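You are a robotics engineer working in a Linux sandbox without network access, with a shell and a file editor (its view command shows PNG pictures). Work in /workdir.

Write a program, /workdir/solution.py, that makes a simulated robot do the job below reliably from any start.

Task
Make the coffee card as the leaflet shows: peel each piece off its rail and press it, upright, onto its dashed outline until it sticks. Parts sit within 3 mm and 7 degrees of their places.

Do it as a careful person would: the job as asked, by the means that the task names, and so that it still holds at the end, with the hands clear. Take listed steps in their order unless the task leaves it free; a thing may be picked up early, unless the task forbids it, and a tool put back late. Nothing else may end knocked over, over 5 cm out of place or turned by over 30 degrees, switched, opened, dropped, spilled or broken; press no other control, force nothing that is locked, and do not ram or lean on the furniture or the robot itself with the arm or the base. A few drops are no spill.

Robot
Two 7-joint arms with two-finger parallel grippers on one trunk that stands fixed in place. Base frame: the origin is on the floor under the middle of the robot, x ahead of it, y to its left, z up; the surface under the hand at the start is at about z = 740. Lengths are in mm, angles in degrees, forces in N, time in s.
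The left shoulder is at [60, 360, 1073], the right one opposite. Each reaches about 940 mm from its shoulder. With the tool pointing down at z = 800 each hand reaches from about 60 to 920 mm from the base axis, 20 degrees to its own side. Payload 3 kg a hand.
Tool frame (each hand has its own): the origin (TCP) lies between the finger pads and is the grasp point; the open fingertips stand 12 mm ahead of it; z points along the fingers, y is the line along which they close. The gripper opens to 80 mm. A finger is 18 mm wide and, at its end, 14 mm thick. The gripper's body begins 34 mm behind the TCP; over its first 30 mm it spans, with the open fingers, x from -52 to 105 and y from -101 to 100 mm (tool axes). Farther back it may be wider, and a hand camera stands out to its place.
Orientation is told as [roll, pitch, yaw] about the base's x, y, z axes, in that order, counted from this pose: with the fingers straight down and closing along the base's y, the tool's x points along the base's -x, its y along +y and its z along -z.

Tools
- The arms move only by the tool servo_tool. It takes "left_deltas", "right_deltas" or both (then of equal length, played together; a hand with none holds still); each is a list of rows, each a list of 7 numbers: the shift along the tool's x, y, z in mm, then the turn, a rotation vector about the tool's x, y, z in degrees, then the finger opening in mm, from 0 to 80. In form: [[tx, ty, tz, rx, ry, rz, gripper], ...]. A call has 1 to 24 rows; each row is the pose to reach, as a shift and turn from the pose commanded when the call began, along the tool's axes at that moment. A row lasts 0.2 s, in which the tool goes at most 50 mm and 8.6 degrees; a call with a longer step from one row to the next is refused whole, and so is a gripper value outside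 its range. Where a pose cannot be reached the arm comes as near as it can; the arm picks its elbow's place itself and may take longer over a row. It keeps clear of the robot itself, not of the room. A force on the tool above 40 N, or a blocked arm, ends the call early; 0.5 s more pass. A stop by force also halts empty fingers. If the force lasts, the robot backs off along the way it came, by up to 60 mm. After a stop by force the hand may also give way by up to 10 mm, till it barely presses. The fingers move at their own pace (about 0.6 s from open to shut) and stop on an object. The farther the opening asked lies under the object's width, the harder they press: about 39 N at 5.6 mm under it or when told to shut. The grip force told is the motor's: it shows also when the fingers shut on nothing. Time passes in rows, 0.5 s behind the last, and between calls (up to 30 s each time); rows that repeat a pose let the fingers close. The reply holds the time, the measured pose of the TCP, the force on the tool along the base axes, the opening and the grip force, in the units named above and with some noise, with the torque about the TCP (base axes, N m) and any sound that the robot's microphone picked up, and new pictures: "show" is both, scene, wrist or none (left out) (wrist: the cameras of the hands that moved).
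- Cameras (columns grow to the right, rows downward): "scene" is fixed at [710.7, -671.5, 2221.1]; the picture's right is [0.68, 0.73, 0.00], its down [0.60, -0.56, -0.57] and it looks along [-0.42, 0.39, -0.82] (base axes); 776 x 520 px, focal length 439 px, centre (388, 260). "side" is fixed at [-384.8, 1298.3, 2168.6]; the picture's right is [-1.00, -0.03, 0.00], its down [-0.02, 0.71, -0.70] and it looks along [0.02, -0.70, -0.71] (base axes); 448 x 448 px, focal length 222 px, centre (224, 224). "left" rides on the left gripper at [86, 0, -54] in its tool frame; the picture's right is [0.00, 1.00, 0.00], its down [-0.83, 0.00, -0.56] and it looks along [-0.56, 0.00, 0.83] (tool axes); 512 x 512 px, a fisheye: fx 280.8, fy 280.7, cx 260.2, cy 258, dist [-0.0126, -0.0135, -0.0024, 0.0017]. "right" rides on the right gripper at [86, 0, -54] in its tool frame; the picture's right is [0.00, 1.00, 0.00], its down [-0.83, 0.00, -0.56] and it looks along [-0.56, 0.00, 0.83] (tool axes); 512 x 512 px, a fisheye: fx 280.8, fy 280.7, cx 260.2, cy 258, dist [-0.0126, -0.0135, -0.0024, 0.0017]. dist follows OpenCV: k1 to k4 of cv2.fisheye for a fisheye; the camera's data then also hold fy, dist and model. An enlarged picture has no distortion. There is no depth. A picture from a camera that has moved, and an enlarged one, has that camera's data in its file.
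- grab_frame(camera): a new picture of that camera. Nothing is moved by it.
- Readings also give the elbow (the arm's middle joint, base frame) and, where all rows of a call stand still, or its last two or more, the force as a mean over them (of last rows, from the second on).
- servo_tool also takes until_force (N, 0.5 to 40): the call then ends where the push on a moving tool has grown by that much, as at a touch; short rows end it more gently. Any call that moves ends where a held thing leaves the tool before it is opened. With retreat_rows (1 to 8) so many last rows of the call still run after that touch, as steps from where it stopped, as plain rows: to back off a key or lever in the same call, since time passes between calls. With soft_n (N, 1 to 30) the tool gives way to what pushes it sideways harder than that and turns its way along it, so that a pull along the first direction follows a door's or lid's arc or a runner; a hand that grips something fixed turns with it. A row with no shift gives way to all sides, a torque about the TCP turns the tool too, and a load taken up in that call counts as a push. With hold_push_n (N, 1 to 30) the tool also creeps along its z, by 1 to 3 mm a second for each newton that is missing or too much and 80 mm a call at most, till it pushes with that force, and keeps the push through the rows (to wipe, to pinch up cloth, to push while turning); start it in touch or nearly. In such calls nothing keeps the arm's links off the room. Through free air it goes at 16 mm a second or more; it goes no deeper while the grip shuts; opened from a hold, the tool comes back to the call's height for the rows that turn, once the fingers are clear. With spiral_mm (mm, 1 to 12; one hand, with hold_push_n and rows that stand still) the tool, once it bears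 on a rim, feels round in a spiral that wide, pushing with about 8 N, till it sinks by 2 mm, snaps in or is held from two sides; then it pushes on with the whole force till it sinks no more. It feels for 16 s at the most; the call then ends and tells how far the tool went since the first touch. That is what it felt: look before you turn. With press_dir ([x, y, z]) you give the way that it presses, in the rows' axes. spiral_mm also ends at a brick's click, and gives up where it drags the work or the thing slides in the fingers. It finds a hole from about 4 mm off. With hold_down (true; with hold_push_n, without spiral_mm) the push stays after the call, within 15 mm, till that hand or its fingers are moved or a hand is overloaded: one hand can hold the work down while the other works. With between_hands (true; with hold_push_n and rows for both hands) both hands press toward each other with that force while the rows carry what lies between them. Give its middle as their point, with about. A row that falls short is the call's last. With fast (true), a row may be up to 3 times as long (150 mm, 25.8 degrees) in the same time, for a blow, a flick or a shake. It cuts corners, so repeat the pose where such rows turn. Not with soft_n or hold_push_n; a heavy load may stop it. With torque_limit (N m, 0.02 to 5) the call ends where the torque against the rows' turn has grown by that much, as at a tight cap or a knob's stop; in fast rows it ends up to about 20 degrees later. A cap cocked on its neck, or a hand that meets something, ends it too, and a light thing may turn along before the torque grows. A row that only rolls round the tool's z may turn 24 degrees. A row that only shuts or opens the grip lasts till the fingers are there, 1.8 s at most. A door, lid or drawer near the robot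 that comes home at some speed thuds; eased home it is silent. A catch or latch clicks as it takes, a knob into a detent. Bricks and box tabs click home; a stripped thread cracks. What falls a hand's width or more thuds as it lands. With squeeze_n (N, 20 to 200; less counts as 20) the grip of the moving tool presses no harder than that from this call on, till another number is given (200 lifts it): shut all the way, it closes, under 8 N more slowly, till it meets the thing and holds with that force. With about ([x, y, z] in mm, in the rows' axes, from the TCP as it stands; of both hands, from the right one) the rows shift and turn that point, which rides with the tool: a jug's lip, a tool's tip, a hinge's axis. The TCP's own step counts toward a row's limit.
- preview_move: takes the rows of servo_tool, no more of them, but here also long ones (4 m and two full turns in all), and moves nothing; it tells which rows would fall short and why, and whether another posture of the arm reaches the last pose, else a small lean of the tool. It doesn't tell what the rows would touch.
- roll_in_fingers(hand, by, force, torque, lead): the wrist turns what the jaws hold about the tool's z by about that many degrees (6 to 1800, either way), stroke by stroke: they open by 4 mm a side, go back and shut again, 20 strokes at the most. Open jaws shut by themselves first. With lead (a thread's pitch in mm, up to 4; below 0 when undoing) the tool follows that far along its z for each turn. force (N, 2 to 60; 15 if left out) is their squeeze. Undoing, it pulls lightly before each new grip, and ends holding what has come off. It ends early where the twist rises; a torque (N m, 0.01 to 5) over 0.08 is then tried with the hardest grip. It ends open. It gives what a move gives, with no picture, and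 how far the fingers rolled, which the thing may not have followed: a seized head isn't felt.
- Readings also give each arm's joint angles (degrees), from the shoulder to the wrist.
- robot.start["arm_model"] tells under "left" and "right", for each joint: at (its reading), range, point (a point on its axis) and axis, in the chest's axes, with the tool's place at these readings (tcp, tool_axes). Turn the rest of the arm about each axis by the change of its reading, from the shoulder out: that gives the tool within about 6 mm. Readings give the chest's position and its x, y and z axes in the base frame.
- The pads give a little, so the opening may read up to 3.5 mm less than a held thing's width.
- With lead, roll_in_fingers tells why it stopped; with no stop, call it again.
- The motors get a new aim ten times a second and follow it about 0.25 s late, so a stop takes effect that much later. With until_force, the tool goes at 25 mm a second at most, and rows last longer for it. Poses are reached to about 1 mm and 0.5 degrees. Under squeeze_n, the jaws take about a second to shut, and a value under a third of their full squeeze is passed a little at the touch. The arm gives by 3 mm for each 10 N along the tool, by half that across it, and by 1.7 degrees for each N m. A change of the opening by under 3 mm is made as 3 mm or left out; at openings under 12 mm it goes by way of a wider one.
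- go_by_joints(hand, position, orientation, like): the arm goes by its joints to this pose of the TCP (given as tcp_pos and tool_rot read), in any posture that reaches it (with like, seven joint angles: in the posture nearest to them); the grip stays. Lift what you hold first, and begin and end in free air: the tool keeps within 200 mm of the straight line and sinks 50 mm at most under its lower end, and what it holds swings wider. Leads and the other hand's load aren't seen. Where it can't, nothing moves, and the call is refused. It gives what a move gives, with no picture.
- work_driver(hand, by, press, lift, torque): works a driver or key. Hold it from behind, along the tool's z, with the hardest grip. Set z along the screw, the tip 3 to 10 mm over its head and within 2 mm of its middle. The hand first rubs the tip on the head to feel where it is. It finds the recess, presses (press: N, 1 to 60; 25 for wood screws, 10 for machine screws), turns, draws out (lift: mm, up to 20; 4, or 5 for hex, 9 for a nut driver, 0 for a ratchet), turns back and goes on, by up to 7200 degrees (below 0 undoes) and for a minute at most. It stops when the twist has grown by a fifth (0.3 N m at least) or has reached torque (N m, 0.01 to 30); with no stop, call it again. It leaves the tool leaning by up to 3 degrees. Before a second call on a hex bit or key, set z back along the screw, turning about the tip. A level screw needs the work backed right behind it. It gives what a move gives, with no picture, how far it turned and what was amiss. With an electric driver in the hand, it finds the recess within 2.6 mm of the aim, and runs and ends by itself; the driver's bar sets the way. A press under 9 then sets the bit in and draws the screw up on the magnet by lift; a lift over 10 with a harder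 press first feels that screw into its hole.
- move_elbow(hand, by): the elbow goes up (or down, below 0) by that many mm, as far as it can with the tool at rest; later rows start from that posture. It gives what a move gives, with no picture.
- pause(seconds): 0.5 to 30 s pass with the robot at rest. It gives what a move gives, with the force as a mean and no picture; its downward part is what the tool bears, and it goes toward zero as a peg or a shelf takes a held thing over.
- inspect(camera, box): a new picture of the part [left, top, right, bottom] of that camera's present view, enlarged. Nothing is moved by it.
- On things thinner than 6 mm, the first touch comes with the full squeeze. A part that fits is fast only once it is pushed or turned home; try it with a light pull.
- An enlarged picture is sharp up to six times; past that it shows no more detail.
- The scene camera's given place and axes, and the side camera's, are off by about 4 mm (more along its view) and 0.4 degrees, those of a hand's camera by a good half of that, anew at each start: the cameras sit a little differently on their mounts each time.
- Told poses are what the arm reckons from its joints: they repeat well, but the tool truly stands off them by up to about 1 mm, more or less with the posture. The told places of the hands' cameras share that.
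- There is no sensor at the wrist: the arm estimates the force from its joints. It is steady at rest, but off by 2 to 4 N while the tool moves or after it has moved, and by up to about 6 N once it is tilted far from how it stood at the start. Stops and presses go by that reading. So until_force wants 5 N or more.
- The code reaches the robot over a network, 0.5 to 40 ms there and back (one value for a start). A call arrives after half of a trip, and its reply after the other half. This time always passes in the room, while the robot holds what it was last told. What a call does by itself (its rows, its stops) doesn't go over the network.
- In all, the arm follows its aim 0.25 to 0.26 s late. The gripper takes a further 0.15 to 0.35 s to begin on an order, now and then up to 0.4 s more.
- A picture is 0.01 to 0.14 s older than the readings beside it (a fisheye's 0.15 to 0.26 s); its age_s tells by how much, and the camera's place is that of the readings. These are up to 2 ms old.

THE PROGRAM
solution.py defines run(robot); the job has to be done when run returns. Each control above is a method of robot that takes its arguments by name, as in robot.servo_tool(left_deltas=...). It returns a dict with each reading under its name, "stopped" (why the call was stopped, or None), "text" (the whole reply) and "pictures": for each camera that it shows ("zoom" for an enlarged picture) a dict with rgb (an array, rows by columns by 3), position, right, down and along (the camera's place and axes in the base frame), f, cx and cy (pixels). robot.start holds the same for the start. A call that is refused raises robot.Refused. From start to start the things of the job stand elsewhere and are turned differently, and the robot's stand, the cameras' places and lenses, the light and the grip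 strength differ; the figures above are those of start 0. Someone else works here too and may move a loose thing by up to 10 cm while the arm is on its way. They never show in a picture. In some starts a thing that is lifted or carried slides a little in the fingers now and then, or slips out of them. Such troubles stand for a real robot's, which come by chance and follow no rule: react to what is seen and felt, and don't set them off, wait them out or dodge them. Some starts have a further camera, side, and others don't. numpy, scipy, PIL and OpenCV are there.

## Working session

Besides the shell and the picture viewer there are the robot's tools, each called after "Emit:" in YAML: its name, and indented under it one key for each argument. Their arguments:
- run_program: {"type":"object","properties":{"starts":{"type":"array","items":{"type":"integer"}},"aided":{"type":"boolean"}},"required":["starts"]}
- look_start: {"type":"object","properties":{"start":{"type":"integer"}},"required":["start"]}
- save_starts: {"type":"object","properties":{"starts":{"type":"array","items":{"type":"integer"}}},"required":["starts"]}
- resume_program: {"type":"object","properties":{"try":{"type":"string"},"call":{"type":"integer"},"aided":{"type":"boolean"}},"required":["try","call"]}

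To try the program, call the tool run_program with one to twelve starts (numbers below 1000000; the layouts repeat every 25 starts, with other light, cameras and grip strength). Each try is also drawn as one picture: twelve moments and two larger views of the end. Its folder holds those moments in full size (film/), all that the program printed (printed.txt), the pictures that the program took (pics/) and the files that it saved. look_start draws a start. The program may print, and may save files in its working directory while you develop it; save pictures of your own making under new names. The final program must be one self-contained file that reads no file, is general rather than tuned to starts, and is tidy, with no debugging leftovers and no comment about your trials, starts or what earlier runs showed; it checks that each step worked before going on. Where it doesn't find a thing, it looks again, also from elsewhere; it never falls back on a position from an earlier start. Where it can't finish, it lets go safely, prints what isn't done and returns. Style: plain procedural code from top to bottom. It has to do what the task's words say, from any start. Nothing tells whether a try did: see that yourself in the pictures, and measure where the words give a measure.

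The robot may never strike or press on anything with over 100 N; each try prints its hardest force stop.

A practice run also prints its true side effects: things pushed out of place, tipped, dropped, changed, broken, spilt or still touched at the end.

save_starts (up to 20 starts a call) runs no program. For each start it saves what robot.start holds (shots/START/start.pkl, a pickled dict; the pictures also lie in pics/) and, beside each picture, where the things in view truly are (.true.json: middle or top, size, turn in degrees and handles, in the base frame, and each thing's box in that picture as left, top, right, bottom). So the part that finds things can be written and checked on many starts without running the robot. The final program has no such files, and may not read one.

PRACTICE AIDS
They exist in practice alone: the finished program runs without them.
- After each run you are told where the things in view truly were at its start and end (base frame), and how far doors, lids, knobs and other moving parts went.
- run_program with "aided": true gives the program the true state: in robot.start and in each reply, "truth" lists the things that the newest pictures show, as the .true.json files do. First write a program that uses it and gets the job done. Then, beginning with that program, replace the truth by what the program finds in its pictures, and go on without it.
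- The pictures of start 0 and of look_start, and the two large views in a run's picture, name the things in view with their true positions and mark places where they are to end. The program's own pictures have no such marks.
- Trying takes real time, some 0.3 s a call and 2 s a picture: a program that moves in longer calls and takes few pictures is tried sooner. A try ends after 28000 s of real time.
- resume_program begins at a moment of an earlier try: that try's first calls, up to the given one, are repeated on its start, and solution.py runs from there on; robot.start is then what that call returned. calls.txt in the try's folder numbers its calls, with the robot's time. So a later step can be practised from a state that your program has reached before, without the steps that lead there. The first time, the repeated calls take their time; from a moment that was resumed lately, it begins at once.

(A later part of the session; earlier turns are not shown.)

Emit:
run_program:
  starts: [25,26,27,28,29,30,31,32]

```text
start 25: the program ran to its end; ended at 1269 s after 1006 calls; force stops 0; side effects: none; picture: runs/066_start25/film.png
truly, at the start (base frame, mm): tan ribbed panel middle [680.0, 285.0, 760.0], turned -90.0 degrees; white lower panel middle [585.0, 285.0, 760.0], turned -90.0 degrees; red cup cutout middle [595.0, -165.0, 761.0], turned -90.0 degrees; steam cutout middle [680.0, -166.0, 761.0], turned -90.0 degrees; small heart cutout middle [760.0, -165.0, 761.0], turned -90.0 degrees; teal cup cutout middle [595.0, -220.0, 761.0], turned -90.0 degrees; steam cutout middle [680.0, -221.0, 761.0], turned -90.0 degrees; small heart cutout middle [760.0, -220.0, 761.0], turned -90.0 degrees; yellow cup cutout middle [595.0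, -110.0, 761.0], turned -90.0 degrees; steam cutout middle [680.0, -111.0, 761.0], turned -90.0 degrees; small heart cutout middle [760.0, -110.0, 761.0], turned -90.0 degrees; oval coffee label middle [770.0, 330.0, 761.0], turned -90.0 degrees; pink greeting banner middle [770.0, 240.0, 761.0], turned -90.0 degrees; green project board middle [680.0, 60.0, 749.0], turned -90.0 degrees; large brown card middle [680.0, 60.0, 751.0], turned -90.0 degrees
truly, at the end (base frame, mm): tan ribbed panel middle [711.0, 23.0, 753.0], turned -90.0 degrees; white lower panel middle [650.0, 23.0, 753.0], turned -90.0 degrees; red cup cutout middle [656.0, 89.0, 755.0], turned -90.0 degrees; steam cutout middle [701.0, -40.0, 755.0], turned -90.0 degrees; small heart cutout middle [655.0, -4.0, 758.0], turned -90.0 degrees; teal cup cutout middle [656.0, -5.0, 755.0], turned -90.0 degrees; steam cutout middle [700.0, -3.0, 755.0], turned -89.0 degrees; small heart cutout middle [655.0, 90.0, 758.0], turned -91.0 degrees; yellow cup cutout middle [656.0, -42.0, 755.0], turned -90.0 degrees; steam cutout middle [702.0, 89.0, 755.0], turned -90.0 degrees; small heart cutout middle [655.0, -42.0, 758.0], turned -91.0 degrees; oval coffee label middle [656.0, 43.0, 755.0], turned -90.0 degrees; pink greeting banner middle [722.0, 42.0, 755.0], turned -90.0 degrees; large brown card middle [681.0, 23.0, 751.0], turned -90.0 degrees; green project board middle [681.0, 22.0, 749.0], turned -90.0 degrees; coffee card leaflet middle [971.0, 118.0, 873.0], turned -91.0 degrees
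board [  3. -38.] slips 0:0.7 1:1.2 2:0.1 3:0.0 4:0.5 5:0.3 6:0.3 7:0.1 8:0.2 9:0.1 10:0.0 11:0.0 12:0.0
S S

start 26: the program ran to its end; ended at 1258 s after 1003 calls; force stops 0; side effects: none; picture: runs/066_start26/film.png
truly, at the start (base frame, mm): tan ribbed panel middle [680.0, 385.0, 760.0], turned -90.0 degrees; white lower panel middle [585.0, 385.0, 760.0], turned -90.0 degrees; red cup cutout middle [595.0, -65.0, 761.0], turned -90.0 degrees; steam cutout middle [680.0, -66.0, 761.0], turned -90.0 degrees; teal cup cutout middle [595.0, -120.0, 761.0], turned -90.0 degrees; steam cutout middle [680.0, -121.0, 761.0], turned -90.0 degrees; yellow cup cutout middle [595.0, -10.0, 761.0], turned -90.0 degrees; steam cutout middle [680.0, -11.0, 761.0], turned -90.0 degrees; oval coffee label middle [770.0, 430.0, 761.0], turned -90.0 degrees; pink greeting banner middle [770.0, 340.0, 761.0], turned -90.0 degrees; stamped yellow t-shirt middle [532.0, -780.0, 742.0], its own corners (two of the hem, then the upper outer ends) [[300.0, -613.0, 742.0], [300.0, -946.0, 742.0], [646.0, -1032.0, 743.0], [646.0, -527.0, 743.0]], the middle of its top edge [734.0, -780.0, 742.0], 100% lying open; large brown card middle [680.0, 160.0, 751.0], turned -90.0 degrees; green project board middle [680.0, 160.0, 749.0], turned -90.0 degrees
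truly, at the end (base frame, mm): tan ribbed panel middle [712.0, 127.0, 753.0], turned -90.0 degrees; white lower panel middle [651.0, 125.0, 753.0], turned -90.0 degrees; red cup cutout middle [657.0, 192.0, 755.0], turned -90.0 degrees; steam cutout middle [703.0, 101.0, 755.0], turned -89.0 degrees; small heart cutout middle [657.0, 62.0, 758.0], turned -90.0 degrees; teal cup cutout middle [657.0, 97.0, 755.0], turned -90.0 degrees; steam cutout middle [703.0, 64.0, 755.0], turned -89.0 degrees; small heart cutout middle [656.0, 99.0, 758.0], turned -90.0 degrees; yellow cup cutout middle [657.0, 60.0, 755.0], turned -90.0 degrees; steam cutout middle [702.0, 193.0, 755.0], turned -89.0 degrees; small heart cutout middle [656.0, 194.0, 758.0], turned -89.0 degrees; oval coffee label middle [656.0, 145.0, 755.0], turned -89.0 degrees; pink greeting banner middle [724.0, 146.0, 755.0], turned -90.0 degrees; large brown card middle [682.0, 126.0, 751.0], turned -90.0 degrees; green project board middle [682.0, 125.0, 749.0], turned -90.0 degrees; coffee card leaflet middle [951.0, 147.0, 873.0], turned -90.0 degrees
board [  1. -35.] slips 0:1.5 1:0.1 2:0.2 3:0.1 4:0.0 5:1.6 6:0.0 7:1.7 8:0.1 9:0.1 10:0.0 11:0.0 12:0.0
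S HELD? S

start 27: the program ran to its end; ended at 575 s after 359 calls; force stops 0; side effects: none; picture: runs/066_start27/film.png
truly, at the start (base frame, mm): tan ribbed panel middle [680.0, 285.0, 760.0], turned -90.0 degrees; white lower panel middle [585.0, 285.0, 760.0], turned -90.0 degrees; red cup cutout middle [595.0, -165.0, 761.0], turned -90.0 degrees; steam cutout middle [680.0, -166.0, 761.0], turned -90.0 degrees; teal cup cutout middle [595.0, -220.0, 761.0], turned -90.0 degrees; steam cutout middle [680.0, -221.0, 761.0], turned -90.0 degrees; yellow cup cutout middle [595.0, -110.0, 761.0], turned -90.0 degrees; steam cutout middle [680.0, -111.0, 761.0], turned -90.0 degrees; oval coffee label middle [770.0, 330.0, 761.0], turned -90.0 degrees; pink greeting banner middle [770.0, 240.0, 761.0], turned -90.0 degrees; large brown card middle [680.0, 60.0, 751.0], turned -90.0 degrees; green project board middle [680.0, 60.0, 749.0], turned -90.0 degrees
truly, at the end (base frame, mm): tan ribbed panel middle [709.0, 25.0, 753.0], turned -90.0 degrees; white lower panel middle [648.0, 24.0, 753.0], turned -90.0 degrees; red cup cutout middle [595.0, -201.0, 761.0], turned -90.0 degrees; steam cutout middle [680.0, -202.0, 761.0], turned -90.0 degrees; small heart cutout middle [760.0, -201.0, 761.0], turned -90.0 degrees; teal cup cutout middle [595.0, -256.0, 761.0], turned -90.0 degrees; steam cutout middle [680.0, -257.0, 761.0], turned -90.0 degrees; small heart cutout middle [760.0, -256.0, 761.0], turned -90.0 degrees; yellow cup cutout middle [595.0, -146.0, 761.0], turned -90.0 degrees; steam cutout middle [680.0, -147.0, 761.0], turned -90.0 degrees; small heart cutout middle [760.0, -146.0, 761.0], turned -90.0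 degrees; oval coffee label middle [769.0, 294.0, 761.0], turned -90.0 degrees; pink greeting banner middle [769.0, 204.0, 761.0], turned -90.0 degrees; large brown card middle [679.0, 24.0, 751.0], turned -90.0 degrees; green project board middle [680.0, 24.0, 749.0], turned -90.0 degrees; coffee card leaflet middle [955.0, 133.0, 873.0], turned -92.0 degrees
Not done: the yellow cup isn't stuck on the white panel.
Not done: the teal cup isn't stuck on the white panel.
Not done: the red cup isn't stuck on the white panel.
Not done: the banner isn't stuck on the tan panel.
Not done: the oval isn't stuck on the white panel.
Not done: the steam isn't stuck on the tan panel.
Not done: the steam isn't stuck on the tan panel.
Not done: the steam isn't stuck on the tan panel.
Not done: the heart isn't stuck on the red cup.
Not done: the heart isn't stuck on the teal cup.
Not done: the heart isn't stuck on the yellow cup.
board [ -0. -37.] slips 0:0.1 1:0.2
S PICKFAIL S PICKFAIL S PICKFAIL S PICKFAIL S PICKFAIL S PICKFAIL S PICKFAIL S PICKFAIL S S

start 28: the program ran to its end; ended at 1278 s after 1017 calls; force stops 0; side effects: none; picture: runs/066_start28/film.png
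truly, at the start (base frame, mm): tan ribbed panel middle [730.0, 235.0, 760.0], turned -90.0 degrees; white lower panel middle [635.0, 235.0, 760.0], turned -90.0 degrees; red cup cutout middle [645.0, -215.0, 761.0], turned -90.0 degrees; steam cutout middle [730.0, -215.0, 761.0], turned -90.0 degrees; teal cup cutout middle [645.0, -270.0, 761.0], turned -90.0 degrees; steam cutout middle [730.0, -270.0, 761.0], turned -90.0 degrees; yellow cup cutout middle [645.0, -160.0, 761.0], turned -90.0 degrees; steam cutout middle [730.0, -160.0, 761.0], turned -90.0 degrees; oval coffee label middle [820.0, 280.0, 761.0], turned -90.0 degrees; pink greeting banner middle [820.0, 190.0, 761.0], turned -90.0 degrees; large brown card middle [730.0, 10.0, 751.0], turned -90.0 degrees; green project board middle [730.0, 10.0, 749.0], turned -90.0 degrees
truly, at the end (base frame, mm): tan ribbed panel middle [761.0, -25.0, 753.0], turned -90.0 degrees; white lower panel middle [700.0, -25.0, 753.0], turned -90.0 degrees; red cup cutout middle [705.0, 40.0, 755.0], turned -90.0 degrees; steam cutout middle [753.0, -52.0, 755.0], turned -90.0 degrees; small heart cutout middle [705.0, -89.0, 758.0], turned -89.0 degrees; teal cup cutout middle [706.0, -53.0, 755.0], turned -90.0 degrees; steam cutout middle [751.0, 41.0, 755.0], turned -90.0 degrees; small heart cutout middle [706.0, -52.0, 758.0], turned -89.0 degrees; yellow cup cutout middle [706.0, -90.0, 755.0], turned -90.0 degrees; steam cutout middle [752.0, -89.0, 755.0], turned -90.0 degrees; small heart cutout middle [705.0, 42.0, 758.0], turned -89.0 degrees; oval coffee label middle [705.0, -7.0, 755.0], turned -89.0 degrees; pink greeting banner middle [772.0, -6.0, 755.0], turned -90.0 degrees; large brown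 card middle [730.0, -26.0, 751.0], turned -90.0 degrees; green project board middle [731.0, -26.0, 749.0], turned -90.0 degrees; coffee card leaflet middle [1009.0, 46.0, 873.0], turned -93.0 degrees
board [  0. -36.] slips 0:0.1 1:0.1 2:0.1 3:0.1 4:0.1 5:0.1 6:0.1 7:0.1 8:0.1 9:0.1 10:0.0 11:0.0 12:0.0
S S

start 29: the program ran to its end; ended at 1258 s after 1024 calls; force stops 0; side effects: none; picture: runs/066_start29/film.png
truly, at the start (base frame, mm): tan ribbed panel middle [730.0, 285.0, 760.0], turned -90.0 degrees; white lower panel middle [635.0, 285.0, 760.0], turned -90.0 degrees; red cup cutout middle [645.0, -165.0, 761.0], turned -90.0 degrees; steam cutout middle [730.0, -165.0, 761.0], turned -90.0 degrees; teal cup cutout middle [645.0, -220.0, 761.0], turned -90.0 degrees; steam cutout middle [730.0, -220.0, 761.0], turned -90.0 degrees; yellow cup cutout middle [645.0, -110.0, 761.0], turned -90.0 degrees; steam cutout middle [730.0, -110.0, 761.0], turned -90.0 degrees; oval coffee label middle [820.0, 330.0, 761.0], turned -90.0 degrees; pink greeting banner middle [820.0, 240.0, 761.0], turned -90.0 degrees; large brown card middle [730.0, 60.0, 751.0], turned -90.0 degrees; green project board middle [730.0, 60.0, 749.0], turned -90.0 degrees
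truly, at the end (base frame, mm): tan ribbed panel middle [760.0, 30.0, 753.0], turned -90.0 degrees; white lower panel middle [700.0, 29.0, 753.0], turned -90.0 degrees; red cup cutout middle [706.0, 94.0, 755.0], turned -90.0 degrees; steam cutout middle [752.0, 2.0, 755.0], turned -90.0 degrees; small heart cutout middle [705.0, 2.0, 758.0], turned -89.0 degrees; teal cup cutout middle [705.0, 1.0, 755.0], turned -90.0 degrees; steam cutout middle [752.0, -35.0, 755.0], turned -90.0 degrees; small heart cutout middle [705.0, 95.0, 758.0], turned -90.0 degrees; yellow cup cutout middle [705.0, -37.0, 755.0], turned -90.0 degrees; steam cutout middle [752.0, 96.0, 755.0], turned -90.0 degrees; small heart cutout middle [704.0, -35.0, 758.0], turned -91.0 degrees; oval coffee label middle [706.0, 49.0, 755.0], turned -90.0 degrees; pink greeting banner middle [772.0, 49.0, 755.0], turned -88.0 degrees; large brown card middle [730.0, 28.0, 751.0], turned -90.0 degrees; green project board middle [731.0, 28.0, 749.0], turned -90.0 degrees; coffee card leaflet middle [1025.0, 39.0, 873.0], turned -90.0 degrees
board [ -1. -34.] slips 0:0.4 1:0.0 2:0.3 3:0.2 4:0.1 5:0.2 6:0.0 7:0.1 8:0.2 9:0.2 10:0.0 11:0.0 12:0.0
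S S

start 30: the program ran to its end; ended at 1248 s after 1014 calls; force stops 0; side effects: none; picture: runs/066_start30/film.png
truly, at the start (base frame, mm): tan ribbed panel middle [680.0, 285.0, 760.0], turned -90.0 degrees; white lower panel middle [585.0, 285.0, 760.0], turned -90.0 degrees; red cup cutout middle [595.0, -165.0, 761.0], turned -90.0 degrees; steam cutout middle [680.0, -166.0, 761.0], turned -90.0 degrees; small heart cutout middle [760.0, -165.0, 761.0], turned -90.0 degrees; teal cup cutout middle [595.0, -220.0, 761.0], turned -90.0 degrees; steam cutout middle [680.0, -221.0, 761.0], turned -90.0 degrees; small heart cutout middle [760.0, -220.0, 761.0], turned -90.0 degrees; yellow cup cutout middle [595.0, -110.0, 761.0], turned -90.0 degrees; steam cutout middle [680.0, -111.0, 761.0], turned -90.0 degrees; small heart cutout middle [760.0, -110.0, 761.0], turned -90.0 degrees; oval coffee label middle [770.0, 330.0, 761.0], turned -90.0 degrees; pink greeting banner middle [770.0, 240.0, 761.0], turned -90.0 degrees; large brown card middle [680.0, 60.0, 751.0], turned -90.0 degrees; green project board middle [680.0, 60.0, 749.0], turned -90.0 degrees
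truly, at the end (base frame, mm): tan ribbed panel middle [710.0, 30.0, 753.0], turned -90.0 degrees; white lower panel middle [648.0, 29.0, 753.0], turned -90.0 degrees; red cup cutout middle [654.0, 94.0, 755.0], turned -90.0 degrees; steam cutout middle [701.0, 3.0, 755.0], turned -90.0 degrees; small heart cutout middle [654.0, -34.0, 758.0], turned -90.0 degrees; teal cup cutout middle [654.0, 1.0, 755.0], turned -90.0 degrees; steam cutout middle [701.0, -34.0, 755.0], turned -90.0 degrees; small heart cutout middle [654.0, 3.0, 758.0], turned -89.0 degrees; yellow cup cutout middle [654.0, -36.0, 755.0], turned -90.0 degrees; steam cutout middle [700.0, 96.0, 755.0], turned -91.0 degrees; small heart cutout middle [654.0, 96.0, 758.0], turned -89.0 degrees; oval coffee label middle [654.0, 49.0, 755.0], turned -90.0 degrees; pink greeting banner middle [722.0, 49.0, 755.0], turned -90.0 degrees; large brown card middle [679.0, 29.0, 751.0], turned -90.0 degrees; green project board middle [679.0, 29.0, 749.0], turned -90.0 degrees; coffee card leaflet middle [966.0, 75.0, 873.0], turned -88.0 degrees
board [ -0. -31.] slips 0:0.2 1:0.2 2:0.1 3:0.1 4:0.1 5:0.1 6:0.0 7:0.1 8:0.1 9:0.1 10:0.0 11:0.0 12:0.0
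S S

start 31: the program ran to its end; ended at 402 s after 158 calls; force stops 0; side effects: none; picture: runs/066_start31/film.png
truly, at the start (base frame, mm): tan ribbed panel middle [680.0, 285.0, 760.0], turned -90.0 degrees; white lower panel middle [585.0, 285.0, 760.0], turned -90.0 degrees; red cup cutout middle [595.0, -165.0, 761.0], turned -90.0 degrees; steam cutout middle [680.0, -166.0, 761.0], turned -90.0 degrees; small heart cutout middle [760.0, -165.0, 761.0], turned -90.0 degrees; teal cup cutout middle [595.0, -220.0, 761.0], turned -90.0 degrees; steam cutout middle [680.0, -221.0, 761.0], turned -90.0 degrees; small heart cutout middle [760.0, -220.0, 761.0], turned -90.0 degrees; yellow cup cutout middle [595.0, -110.0, 761.0], turned -90.0 degrees; steam cutout middle [680.0, -111.0, 761.0], turned -90.0 degrees; small heart cutout middle [760.0, -110.0, 761.0], turned -90.0 degrees; oval coffee label middle [770.0, 330.0, 761.0], turned -90.0 degrees; pink greeting banner middle [770.0, 240.0, 761.0], turned -90.0 degrees; large brown card middle [680.0, 60.0, 751.0], turned -90.0 degrees; green project board middle [680.0, 60.0, 749.0], turned -90.0 degrees; coffee card leaflet middle [961.0, 103.0, 873.0], turned -91.0 degrees
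truly, at the end (base frame, mm): tan ribbed panel middle [682.0, 285.0, 760.0], turned -90.0 degrees; white lower panel middle [593.0, 285.0, 760.0], turned -91.0 degrees; red cup cutout middle [596.0, -164.0, 761.0], turned -90.0 degrees; steam cutout middle [680.0, -166.0, 761.0], turned -90.0 degrees; small heart cutout middle [760.0, -165.0, 761.0], turned -90.0 degrees; teal cup cutout middle [595.0, -219.0, 761.0], turned -90.0 degrees; steam cutout middle [680.0, -221.0, 761.0], turned -90.0 degrees; small heart cutout middle [760.0, -220.0, 761.0], turned -90.0 degrees; yellow cup cutout middle [596.0, -109.0, 761.0], turned -90.0 degrees; steam cutout middle [680.0, -111.0, 761.0], turned -90.0 degrees; small heart cutout middle [761.0, -110.0, 761.0], turned -90.0 degrees; oval coffee label middle [772.0, 330.0, 761.0], turned -90.0 degrees; pink greeting banner middle [772.0, 240.0, 761.0], turned -90.0 degrees
Not done: the white panel isn't stuck on the card.
Not done: the tan panel isn't stuck on the card.
Not done: the yellow cup isn't stuck on the white panel.
Not done: the teal cup isn't stuck on the white panel.
Not done: the red cup isn't stuck on the white panel.
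Not done: the banner isn't stuck on the tan panel.
Not done: the oval isn't stuck on the white panel.
Not done: the steam isn't stuck on the tan panel.
Not done: the steam isn't stuck on the tan panel.
Not done: the steam isn't stuck on the tan panel.
Not done: the heart isn't stuck on the red cup.
Not done: the heart isn't stuck on the teal cup.
Not done: the heart isn't stuck on the yellow cup.
S PICKFAIL S PICKFAIL S PICKFAIL S PICKFAIL S PICKFAIL S PICKFAIL S PICKFAIL S PICKFAIL S

start 32: the program ran to its end; ended at 1230 s after 1004 calls; force stops 0; side effects: none; picture: runs/066_start32/film.png
truly, at the start (base frame, mm): tan ribbed panel middle [730.0, 385.0, 760.0], turned -90.0 degrees; white lower panel middle [635.0, 385.0, 760.0], turned -90.0 degrees; red cup cutout middle [645.0, -65.0, 761.0], turned -90.0 degrees; steam cutout middle [730.0, -65.0, 761.0], turned -90.0 degrees; teal cup cutout middle [645.0, -120.0, 761.0], turned -90.0 degrees; steam cutout middle [730.0, -120.0, 761.0], turned -90.0 degrees; yellow cup cutout middle [645.0, -10.0, 761.0], turned -90.0 degrees; steam cutout middle [730.0, -10.0, 761.0], turned -90.0 degrees; oval coffee label middle [820.0, 430.0, 761.0], turned -90.0 degrees; pink greeting banner middle [820.0, 340.0, 761.0], turned -90.0 degrees; large brown card middle [730.0, 160.0, 751.0], turned -90.0 degrees; green project board middle [730.0, 160.0, 749.0], turned -90.0 degrees
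truly, at the end (base frame, mm): tan ribbed panel middle [759.0, 127.0, 753.0], turned -90.0 degrees; white lower panel middle [698.0, 126.0, 753.0], turned -90.0 degrees; red cup cutout middle [704.0, 191.0, 755.0], turned -90.0 degrees; steam cutout middle [749.0, 101.0, 755.0], turned -89.0 degrees; small heart cutout middle [704.0, 63.0, 758.0], turned -91.0 degrees; teal cup cutout middle [704.0, 99.0, 755.0], turned -90.0 degrees; steam cutout middle [750.0, 64.0, 755.0], turned -88.0 degrees; small heart cutout middle [703.0, 101.0, 758.0], turned -90.0 degrees; yellow cup cutout middle [704.0, 62.0, 755.0], turned -90.0 degrees; steam cutout middle [750.0, 194.0, 755.0], turned -89.0 degrees; small heart cutout middle [702.0, 193.0, 758.0], turned -89.0 degrees; oval coffee label middle [704.0, 146.0, 755.0], turned -90.0 degrees; pink greeting banner middle [770.0, 147.0, 755.0], turned -90.0 degrees; large brown card middle [729.0, 126.0, 751.0], turned -90.0 degrees; green project board middle [730.0, 126.0, 749.0], turned -90.0 degrees; coffee card leaflet middle [1008.0, 125.0, 873.0], turned -91.0 degrees
board [  0. -35.] slips 0:1.0 1:0.3 2:0.1 3:0.2 4:0.1 5:0.1 6:0.1 7:1.3 8:0.1 9:0.0 10:0.0 11:0.0 12:0.0
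S SLID(-4.0,-0.3,1) SLID(0.0,-0.7,12) S
```

```bash
cd /workdir; python3 - <<'E'
import re
for s in (27,31):
    L=open(f'runs/066_start{s}/log.txt').read().split('\n')
    print('=====',s); print(*[re.sub(r' +',' ',l)[:150] for l in L if 'calibrate =>' in l],sep='\n')
    idx=[i for i,l in enumerate(L) if 'PICKFAIL' in l]
    for i in idx[:2]:
        j=max(k for k in range(i) if 'pick_up ...' in L[k])
        for x in L[j-2:i+1]: print(re.sub(r' +',' ',x)[:170])
E
```

```text
===== 27
 0.0 calibrate => True [0.92] [-3.22, -0.22, 1.42]
 0.0 calibrate => True [0.86] [0.65, -0.45, -2.87]
 310.3 l 15 [459.8, 480.8, 1000.9, -0.1] err [0.0, 0.8, -0.0, -0.1] F [0.0, 0.2, -1.1] gap 80.0 0.0 
 313.8 r 15 [593.8, -110.9, 783.8, 90.0] err [-1.1, 0.2, -0.1, -0.0] F [0.8, 0.1, 0.3] gap 34.3 0.0 
 313.8 pick_up ...
 313.8 fit yellow cup pic 18 [0.91] [594.31, -109.75, 761.99, -89.94] dz 2.99 guess [594.89, -111.1, 759.0, -89.98] t 0.2
 313.8 colour rejected yellow cup
 313.8 pick_up => None mat 751.0 PICKFAIL
yellow cup r/180/0
 340.5 r 15 [596.2, -107.8, 784.3, 89.9] err [-0.5, -0.5, 0.3, -0.1] F [1.9, 1.2, 0.2] gap 34.3 0.1 
 340.5 pick_up ...
 340.5 fit yellow cup pic 26 [0.91] [594.29, -109.66, 762.16, -89.99] dz 3.16 guess [596.66, -107.34, 759.0, -90.0] t 0.2
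 340.5 colour rejected yellow cup
 340.5 pick_up => None mat 751.0 PICKFAIL
===== 31
 0.0 calibrate => True [0.93] [1.33, -0.61, -6.35]
 0.0 calibrate => True [0.93] [0.24, -2.03, 1.62]
white panel l/0/0
 35.6 l 15 [585.7, 283.0, 784.4, -90.2] err [0.1, -0.2, 0.4, -0.1] F [-1.3, -0.6, 0.0] gap 61.9 0.0 
 35.6 pick_up ...
 35.6 fit white panel pic 9 [0.91] [585.96, 285.35, 761.16, -90.07] dz 3.16 guess [585.6, 283.16, 758.0, -90.05] t 2.4
 38.9 l 2 [586.6, 284.9, 771.5, -90.1] err [0.7, -0.3, 0.5, -0.0] F [-1.5, 0.6, 1.0] gap 61.9 0.1 
 39.8 l 2 [586.3, 285.4, 763.1, -90.1] err [0.2, 0.2, 0.1, -0.0] F [-1.4, -1.4, 0.6] gap 61.9 0.1 
 43.1 l 16 [586.9, 284.6, 750.7, -90.1] err [0.7, -0.6, 5.7, -0.0] F [-1.3, 0.1, 1.3] gap 61.9 0.0 stopped in row 14 (left hand): TOUCH 
 44.1 l 2 [585.9, 286.1, 757.9, -90.1] err [-0.1, 1.2, -0.3, -0.0] F [-0.6, -1.4, 0.2] gap 61.9 0.1 
 45.2 l 2 [586.0, 285.3, 758.2, -90.1] err [0.0, 0.4, 0.0, -0.0] F [-0.8, -0.6, -0.1] gap 58.0 0.0 
 50.9 l 2 [586.0, 285.3, 758.2, -90.1] err [0.0, 0.4, 0.0, -0.0] F [0.9, -0.6, 0.1] gap 55.7 3.9 
 50.9 pick_up => None mat 750.7 PICKFAIL
white panel l/0/0
 84.7 l 15 [586.6, 283.7, 783.6, -90.0] err [0.1, 0.2, -0.1, 0.1] F [-0.2, -0.6, -0.2] gap 61.8 0.1 
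 84.7 pick_up ...
 84.7 fit white panel pic 17 [0.92] [586.86, 285.44, 760.79, -90.16] dz 3.09 guess [586.47, 283.48, 757.7, -90.06] t 2.4
 88.1 l 2 [586.8, 285.5, 770.9, -90.0] err [-0.1, 0.1, 0.2, 0.2] F [-1.1, 0.4, 1.5] gap 61.8 0.1 
 89.0 l 2 [587.2, 285.8, 763.3, -90.0] err [0.3, 0.4, 0.6, 0.2] F [-0.9, -0.1, 0.6] gap 61.8 0.1 
 92.3 l 16 [587.8, 285.2, 750.7, -90.1] err [0.9, -0.3, 6.0, 0.1] F [-1.2, -0.8, -0.5] gap 61.8 0.1 stopped in row 14 (left hand): TOUCH 
 93.2 l 2 [586.5, 285.8, 758.0, -90.0] err [-0.4, 0.4, -0.2, 0.2] F [-1.3, -1.0, 0.5] gap 61.8 0.0 
 94.1 l 2 [587.3, 285.1, 758.0, -90.0] err [0.4, -0.3, -0.2, 0.2] F [-0.6, -0.6, 0.2] gap 57.8 0.0 
 95.0 l 2 [587.3, 285.1, 758.0, -90.0] err [0.4, -0.3, -0.2, 0.2] F [-0.3, -0.5, 0.2] gap 55.7 3.9 
 95.0 pick_up => None mat 750.7 PICKFAIL
```

```bash
cd /workdir && python3 - <<'E'
import re,glob,numpy as np
seen={}
for d in sorted(glob.glob('runs/0[2-6]*')):
    try: L=open(d+'/log.txt').read().split('\n')
    except: continue
    if not any('choose =>' in l for l in L): continue
    s=int(d.split('start')[1]); name=None; out={}; shut={}
    for i,l in enumerate(L):
        if l and not l.startswith(' ') and not l[0].isdigit(): name=l
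        m=re.search(r'^ *[\d.]+ +([lr]) .* gap ([\d.]+) ([\d.]+)',l)
        if m and m[2]=='0.0': shut[m[1]]=m[3]
        if 'pick_up =>' in l and name:
            m=re.search(r'^ *[\d.]+ +([lr]) .* gap ([\d.]+) ([\d.]+)',L[i-1])
            if m: out.setdefault(name.split()[0][:2]+m[1],'%s/%.0f'%(m[2],float(m[3])))
    if len(out)>=len(seen.get(s,({},))[0]): seen[s]=(out,shut)
for s,(o,sh) in sorted(seen.items()): print(s,'shut',sh.get('l'),sh.get('r'),' '.join(k+':'+v for k,v in o.items() if k[:2] in('wh','ye','ba','ov','st','he')))
E
```

```text
0 shut 29.5 29.5 whl:55.1/18 yer:27.0/17 bal:15.0/18 ovl:24.9/17 stl:13.1/37 str:13.5/39 her:11.0/18
1 shut 19.9 None whl:55.0/18 yel:26.8/18 bal:15.2/16 ovl:24.9/18 stl:13.6/24 hel:11.0/17 her:11.0/16
2 shut 29.3 29.6 whl:55.1/18 yer:26.9/17 bal:15.1/18 ovl:24.9/17 stl:13.1/37 str:13.3/38 her:11.1/18
5 shut 30.8 33.1 whl:55.2/17 yer:26.9/16 bal:15.1/16 ovl:24.9/17 stl:13.3/41 str:13.3/41 her:11.1/17
6 shut 30.1 29.8 whl:55.0/18 yer:26.8/18 bal:15.2/17 ovl:24.9/18 stl:13.0/36 str:13.4/37 her:11.0/18
7 shut 24.6 25.6 whl:55.1/18 yel:26.7/18 bal:15.2/19 ovl:24.8/18 stl:13.2/32 hel:12.2/18 her:11.2/18
8 shut 24.0 23.7 whl:55.1/18 yer:26.6/18 bal:15.2/18 ovl:24.8/18 stl:13.3/30 str:13.3/30 her:11.1/18
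9 shut 28.0 30.2 whl:55.1/18 yel:26.9/18 bal:15.1/18 ovl:24.8/18 stl:13.4/38 str:12.9/38 her:11.1/19
10 shut 17.3 19.8 whl:55.1/18 yel:26.6/19 bal:15.2/19 ovl:24.8/19 stl:13.3/24 str:13.3/24 her:11.1/19
11 shut 25.5 24.4 whl:55.1/17 yer:26.8/18 bal:15.1/18 ovl:24.8/19 str:13.5/31 her:11.2/19
12 shut 19.8 23.0 whl:55.0/18 yer:26.9/19 bal:15.1/17 ovl:25.0/19 stl:13.4/27 str:13.4/28 her:11.1/19
13 shut 16.8 19.0 whl:55.2/19 yer:26.9/19 bal:15.1/18 ovl:24.9/18 stl:13.4/24 str:13.4/24 her:11.2/18
14 shut 21.4 23.3 whl:55.1/17 yer:26.9/18 bal:15.0/20 ovl:24.8/17 stl:13.3/29 str:13.6/29 her:10.9/20
15 shut 28.7 29.5 whl:55.1/18 yer:26.8/17 bal:15.1/18 ovl:25.0/17 stl:13.3/37 str:13.4/38 her:11.0/18
16 shut 24.3 23.6 whl:55.1/18 yel:26.6/18 bal:15.2/17 ovl:24.8/18 stl:13.3/29 str:13.3/31 her:11.1/18
17 shut 22.3 25.1 whl:55.1/17 yel:26.7/17 bal:15.1/18 ovl:24.8/19 stl:13.5/31 str:13.2/31 her:11.1/18
18 shut 20.6 20.0 whl:55.1/18 yel:26.8/18 bal:15.0/17 ovl:24.9/18 stl:13.5/26 str:13.5/25 her:11.2/15
19 shut 27.7 28.6 whl:55.1/17 yer:26.7/18 bal:15.1/18 ovl:24.8/18 str:13.5/37 her:11.1/18
20 shut 0.0 19.5 whl:55.1/17 yer:26.8/17 bal:15.1/17 ovl:25.0/18 stl:13.4/26 str:13.4/26 her:11.2/15
21 shut 28.4 28.5 whl:55.2/17 yer:26.8/18 bal:15.2/18 ovl:24.8/18 stl:13.6/18 str:13.2/36 her:11.2/17
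22 shut 31.2 30.5 whl:55.2/18 yer:26.9/17 bal:15.2/18 ovl:24.8/18 str:13.1/38 her:11.0/18
23 shut 31.7 31.0 whl:55.0/19 yer:26.9/18 bal:15.1/19 ovl:25.0/18 str:13.2/39 her:11.1/19
24 shut 32.0 33.6 whl:55.0/17 yel:27.0/17 bal:15.0/16 ovl:25.0/17 stl:13.2/42 hel:11.0/18 her:11.0/20
25 shut 22.3 22.9 whl:55.2/17 yer:26.8/17 bal:15.2/17 ovl:24.8/18 stl:13.6/29 str:13.2/30 her:11.0/20
26 shut 24.1 23.6 whl:55.2/18 yel:26.9/18 bal:15.1/18 ovl:24.9/18 stl:13.4/30 hel:11.2/17 her:10.9/20
27 shut 18.5 None whl:55.1/18
28 shut 30.0 29.5 whl:55.2/18 yer:26.7/17 bal:15.0/17 ovl:24.9/17 str:13.2/38 her:11.1/18
29 shut 27.9 26.9 whl:55.1/17 yer:26.9/18 bal:15.0/18 ovl:24.8/18 stl:13.3/33 str:13.6/17 her:11.2/18
30 shut 18.9 19.3 whl:55.1/18 yer:26.7/18 bal:15.1/20 ovl:24.9/18 stl:13.3/24 str:13.3/24 her:11.0/19
31 shut None None whl:55.7/4
32 shut 20.7 20.6 whl:55.1/18 yel:26.8/18 bal:15.1/18 ovl:25.0/18 stl:13.5/26 hel:12.2/19 her:12.0/20
```

```bash
cd /workdir && ls && cat build.sh && cat src/things.py && cat src/shapes.py
```

```text
body.py
build.sh
dabs.py
dev.py
errs.py
lib.py
main.py
mont.py
my
pf.py
pics
pp.py
pq.py
replay.py
rp.py
runs
shapes_dev.py
shots
solution.py
src
src_019
src_062
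start0
t10.py
t11.py
t12.py
t13.py
t14.py
t15.py
t16.py
t17.py
t18.py
t19.py
t2.py
t20.py
t21.py
t22.py
t23.py
t24.py
t25.py
t26.py
t27.py
t28.py
t3.py
t30.py
t31.py
t4.py
t5.py
t6.py
t7.py
t8.py
t9.py
t_pad.py
tr.sh
cd /workdir
python3 - "$@" <<'PY'
import sys
parts=['head','shapes','geo','match','things','arms','job']
s='\n\n\n'.join(open(f'src/{p}.py').read().strip('\n') for p in parts)+'\n'
open('main.py','w').write(s)
for x in sys.argv[1:]: s+=open(f'src/{x}.py').read()
open('solution.py','w').write(s)
PY
python3 -c "import solution"
# ---------------------------------------------------------------- finding the pieces

def new_piece(name, parent=None, slot=(0, 0)):
    """slot: where it belongs on its parent; offset: where it was last seen there, once it is laid down."""
    piece = SimpleNamespace(name=name, kind=KINDS[name], parent=parent, children=[], offset=None, stuck=False,
                            slot=np.array([*slot, KINDS[name].thickness, 0.0]))
    if parent:
        parent.children.append(piece)
    return piece


def pose_on_card(job, piece):
    """Where the card, or a piece on it, is expected; for a piece not yet laid down, its outline."""
    if piece.parent is None:
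        return np.array([job.card_pose[0], job.card_pose[1], job.mat + piece.kind.thickness, job.card_pose[3]])
    return compose(pose_on_card(job, piece.parent), piece.slot if piece.offset is None else piece.offset)


def over_card(job, pose):
    return (np.abs(relative(job.card_pose, pose)[:2]) < job.card.kind.half + 5).all()


def strokes(line, inset=0.0, edge=1, ink=0):
    points, normals = sampled(line, inset)
    return np.c_[points, np.zeros(len(points)), normals, np.tile([edge, ink], (len(points), 1))]


def model_of(piece, pose, eye, leave_out=None):
    """A piece's edges as the eye sees them, with its print, its free outlines and the pieces on it."""
    rim = strokes(piece.kind.outline)
    facing = ((relative(pose, np.r_[eye, 0])[:2] - rim[:, :2]) * rim[:, 3:5]).sum(1) > 0.25 * (eye[2] - pose[2])
    parts = [rim, rim[facing] - [0, 0, piece.kind.thickness, 0, 0, 0, 0]]
    parts += [strokes(*mark) for mark in piece.kind.marks]
    for child in piece.children:
        if child is leave_out:
            continue
        if child.stuck:
            offset, part = child.offset, model_of(child, compose(pose, child.offset), eye, leave_out)
        else:
            offset, part = child.slot * [1, 1, 0, 1], strokes(child.kind.outline, DASH_INSET, 0, piece.kind.ink)
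        parts.append(np.c_[on_face(offset, part[:, :2]) + part[:, :3] * [0, 0, 1],
                           turned(part[:, 3:5], offset[3]), part[:, 5:]])
    return np.vstack(parts)


def looks_like(pictures, piece, pose):
    """Whether the face has the piece's colour and stands out, which a mere dashed outline doesn't."""
    around = sampled(piece.kind.outline, -2.0)[0]
    shades = []
    for points in (piece.kind.plain, around):
        colours, shown = colours_at(pictures, on_face(pose, points)[None])
        if not shown.any():
            return False
        shades.append(np.log(colours[shown] + 20))
    face = np.median(shades[0], 0)
    return (np.linalg.norm(face[[0, 2]] - face[1] - piece.kind.tint) < 0.4
            and np.percentile(np.linalg.norm(shades[1] - face, axis=1), 70) > 0.25)


def fit(pictures, piece, guess, reach, swing, depth=0.0, count=1, leave_out=None):
    """The best fits of a piece near the guess as (score, pose); with depth, its apparent size sets its height."""
    return match(pictures, lambda pose, eye: model_of(piece, pose, eye, leave_out), guess, reach, swing, depth, count)


def find(pictures, piece, guess, reach, swing, depth=0.0, count=1, least=GOOD_FIT):
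    """The poses of the fits that are good in shape and colour, the best first."""
    return [pose for score, pose in fit(pictures, piece, guess, reach, swing, depth, count)
            if score > least and looks_like(pictures, piece, pose)]


def track(picture, piece, guess, swing, least, leave_out=None):
    """The pose of a partly hidden piece, or None. Farther from the guess it has to fit clearly better."""
    near_score, near = fit([picture], piece, guess, 2.5, swing, leave_out=leave_out)[0]
    far_score, far = fit([picture], piece, guess, 12, swing, count=3, leave_out=leave_out)[0]
    if far_score > max(near_score + 0.1, GOOD_FIT):
        return far
    return near if near_score > least else None


def brought_to(picture, pose, height):
    """A fitted pose, slid along its sight line to a height that is known better."""
    return np.r_[seen_at(picture["position"], pose[:3], height), height, pose[3]]


def find_board(picture, height):
    """The pose of the green board in a wide picture, and whether all of it is in view."""
    under = np.array([*picture["position"][:2], height, 0.0])
    view, shown = top_view([picture], under, (300, 300), 0.5)
    red, green, blue = np.log(view + 20).transpose(2, 0, 1)
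    mask = shown & (green - red > 0.17) & (green > blue - 0.05)
    mask = cv2.morphologyEx(mask.astype(np.uint8), cv2.MORPH_OPEN, np.ones((3, 3), np.uint8))
    blobs = cv2.findContours(mask, cv2.RETR_EXTERNAL, cv2.CHAIN_APPROX_SIMPLE)[0]
    if not blobs or max(map(cv2.contourArea, blobs)) < 2000:
        return None, False
    middle, size, angle = cv2.minAreaRect(max(blobs, key=cv2.contourArea))
    angle += 90 * (size[0] < size[1])
    pose = compose(under, np.array([2 * (middle[0] - 300), 2 * (middle[1] - 300), 0, angle % 180 - 180]))
    return pose, np.abs(2 * np.sort(size)[::-1] - BOARD).max() < 40
# ---------------------------------------------------------------- the pieces, in mm, anticlockwise

def ellipse(u, v, a, b):
    return [(u + a * np.cos(t), v + b * np.sin(t)) for t in np.linspace(0, 2 * np.pi, 49)]


def rectangle(a, b):
    return [(-a, -b), (a, -b), (a, b), (-a, b), (-a, -b)]


def mirrored(half):
    return half + [(-u, v) for u, v in half[::-1]]


CUP = [(-13, -14), (10.4, -14), (12, -13.6), (13.1, -12.4), (13.5, -10.6), (13.1, -8.2), (13.6, -6), (15.3, -3.3),
       (16.2, 1.1), (16, 4), (15.1, 6.3), (14.1, 7.5), (11.5, 9.4), (9.7, 12), (6.8, 13.2), (1.9, 13.9), (-3.8, 14),
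       (-9, 13.5), (-13, 12.3), (-14.2, 10.5), (-11.9, -2.7), (-12.2, -5.5), (-13.6, -7.4), (-15.6, -8.9),
       (-16.2, -11.3), (-15.2, -13.2), (-13, -14)]
HANDLE = [(6.6, -5.7), (8.5, -5.9), (10.5, -5.2), (12.3, -3.2), (13.5, -0.8), (13.9, 1.8), (13.2, 4.7), (11.9, 6.1),
          (10.4, 6.5), (8.6, 6)]
SAUCER = [(-13.8, -9.3), (-14.8, -11), (-13.8, -12.5), (11.1, -12.5), (12.1, -11), (11.1, -9.3), (-13.8, -9.3)]
CUP_PRINT = [(line, inset, 1, 1) for line, inset in (
    (ellipse(-1.75, 10.5, 11.05, 2.25), 0), ([(-12.7, 10.3), (-9.3, -9.3)], 0), ([(5.8, -9.3), (9.2, 10.3)], 0),
    (SAUCER, 0), (HANDLE, -1.1), (HANDLE, 1.1))]
STEAM = [(-2.5, -14.8), (2.5, -14.9), (3.9, -14.3), (5.7, -12.7), (7.2, -10.7), (7.8, -8.6), (7.6, -6.6), (6.1, -3.2),
         (5.6, -0.8), (5.8, 1.4), (6.9, 4.2), (6.9, 5.8), (6.3, 6.9), (3.4, 9.6), (2.6, 10.9), (1.6, 13.6), (0, 14.8),
         (-1.6, 14.8), (-3.3, 13.6), (-6, 8.3), (-7.3, 5), (-7.7, 1.1), (-7, -1.5), (-4.9, -5.6), (-4.4, -7),
         (-4.2, -9.2), (-4.7, -12.2), (-4.1, -13.8), (-2.5, -14.8)]
STEAM_PRINT = [(line, inset, 1, 1) for inset in (-0.87, 0.87) for line in (
    [(-0.8, 12), (-3.5, 7), (-4.7, 4), (-5, 1.5), (-4.2, -1), (-1.5, -5), (-0.4, -7.3), (-0.3, -9), (-1.8, -12)],
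    [(4.2, 5), (2.4, 3.3), (1.3, 1), (1.2, -0.8), (2, -2.8), (4.2, -5.8), (4.9, -8), (4.4, -10), (2.2, -12)])]
HEART = mirrored([(0, -6.1), (0.5, -5.9), (1.6, -4.2), (5, -1), (6.2, 0.6), (6.7, 2.4), (6.4, 3.8), (5.5, 5), (4, 6),
                  (2.5, 6.1), (1.1, 5.6), (0, 4.7)])
BANNER = mirrored([(0, -8), (30, -8), (26, 0), (30, 8), (0, 8)])


def kind(outline, thickness, tint=None, plain=(), across="", marks=(), ink=1, symmetric=False):
    """tint: log of red and blue over green, found at the plain spots; across: axes to grip along."""
    outline = np.array(outline, float)
    return SimpleNamespace(outline=outline, half=np.abs(outline).max(0), thickness=thickness, tint=tint,
                           plain=np.array(plain, float), across=across, marks=marks, ink=ink,
                           swing=90 if symmetric else 180)


def cup_kind(tint):
    return kind(CUP, 3, tint, [(-8, -6), (4, -6), (-9, 6), (6, 6), (-2, 6.5)], "v", CUP_PRINT)


def panel_kind(tint):
    return kind(rectangle(84, 28), 2, tint, [(u, v) for u in range(-80, 81, 10) for v in (-25, 24)], "v")


KINDS = {
    "card": kind(rectangle(89, 63.5), 1, ink=-1),
    "white panel": panel_kind((0.05, -0.06)),
    "tan panel": panel_kind((0.17, -0.27)),
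    "yellow cup": cup_kind((0.27, -1.06)),
    "teal cup": cup_kind((-0.79, -0.12)),
    "red cup": cup_kind((1.07, -0.12)),
    "banner": kind(BANNER, 3, (0.43, 0.03), [(u, v) for u in (-20, 0, 20) for v in (-5.5, 5.5)], "v", symmetric=True),
    "oval": kind(ellipse(0, 0, 25, 13), 3, (0.4, -0.3), ellipse(0, 0, 21, 10), "v", symmetric=True),
    "steam": kind(STEAM, 3, (0.07, -0.11), [(0, 7), (1, 9), (-1.5, 3), (-1.5, -1), (2, -7)], "u", STEAM_PRINT),
    "heart": kind(HEART, 3, (0.1, -0.07), [(0, 0), (-3, 2.5), (3, 2.5)], "vu"),
}

# The leaflet's order: each piece, what it goes on, and the middle of its dashed outline there.
LEAFLET = [
    ("white panel", "card", 0, -30.5), ("tan panel", "card", 0, 30.5),
    ("yellow cup", "white panel", 64.7, 5.5), ("teal cup", "white panel", 27.8, 5.5),
    ("red cup", "white panel", -65.1, 5.5),
    ("banner", "tan panel", -19.7, 11.5), ("oval", "white panel", -18.4, 5.5),
    ("steam", "tan panel", -66.6, -8.6), ("steam", "tan panel", 26.6, -8.6), ("steam", "tan panel", 63.6, -8.6),
    ("heart", "red cup", -1.8, -0.5), ("heart", "teal cup", -1.8, -0.5), ("heart", "yellow cup", -1.8, -0.5),
]
DASH_INSET = 0.8
TABLE_TOP = 740.0
BOARD = np.array([640.0, 280.0])
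BOARD_HEIGHT = 11.0
RAIL_HEIGHT = 8.0
RAIL_WIDTH = 7.0

# The robot. PAD is the outline of an open finger's pad as its camera sees it: ahead, sideways and above the TCP.
PAD = np.array([(7.6, 47.9, 5.6), (-9.6, 47.9, 5.6), (-9.7, 49.2, 5.6), (-7.1, 50.3, -11.4), (-6.4, 39.9, -11.9),
                (-2.5, 40.3, -12.9), (0.6, 41.5, -12.9), (2.5, 40.3, -12.9), (5.9, 40.5, -12.9), (9.4, 40.6, -10.4),
                (9.7, 40.6, -6.9), (7.1, 41, -2.9), (9.9, 40.6, -2.4), (7.2, 39.5, 5.6), (7.6, 47.9, 5.6)])
SIDES = {"left": 1, "right": -1}
POINTING_DOWN = np.diag([-1.0, 1.0, -1.0])
CAMERA_AXES = ("right", "down", "along")
TIP = 12.4
TIP_WIDTH = 17.0
REACH = 803.0
WRIST = 170.0

HOVER = 25.0
PRESS_FORCE = 9.0
DAB_LIFT = 2.2
LIGHT_DABS = (-0.4, 0.0, 0.4, 0.8, 1.2, 1.6)
FIRM_DABS = (2.0, 2.5, 3.2, 4.4, 6.0, 7.5, 9.0, 10.5)
FAIR_FIT, GOOD_FIT, SURE_FIT = 0.28, 0.45, 0.68
```

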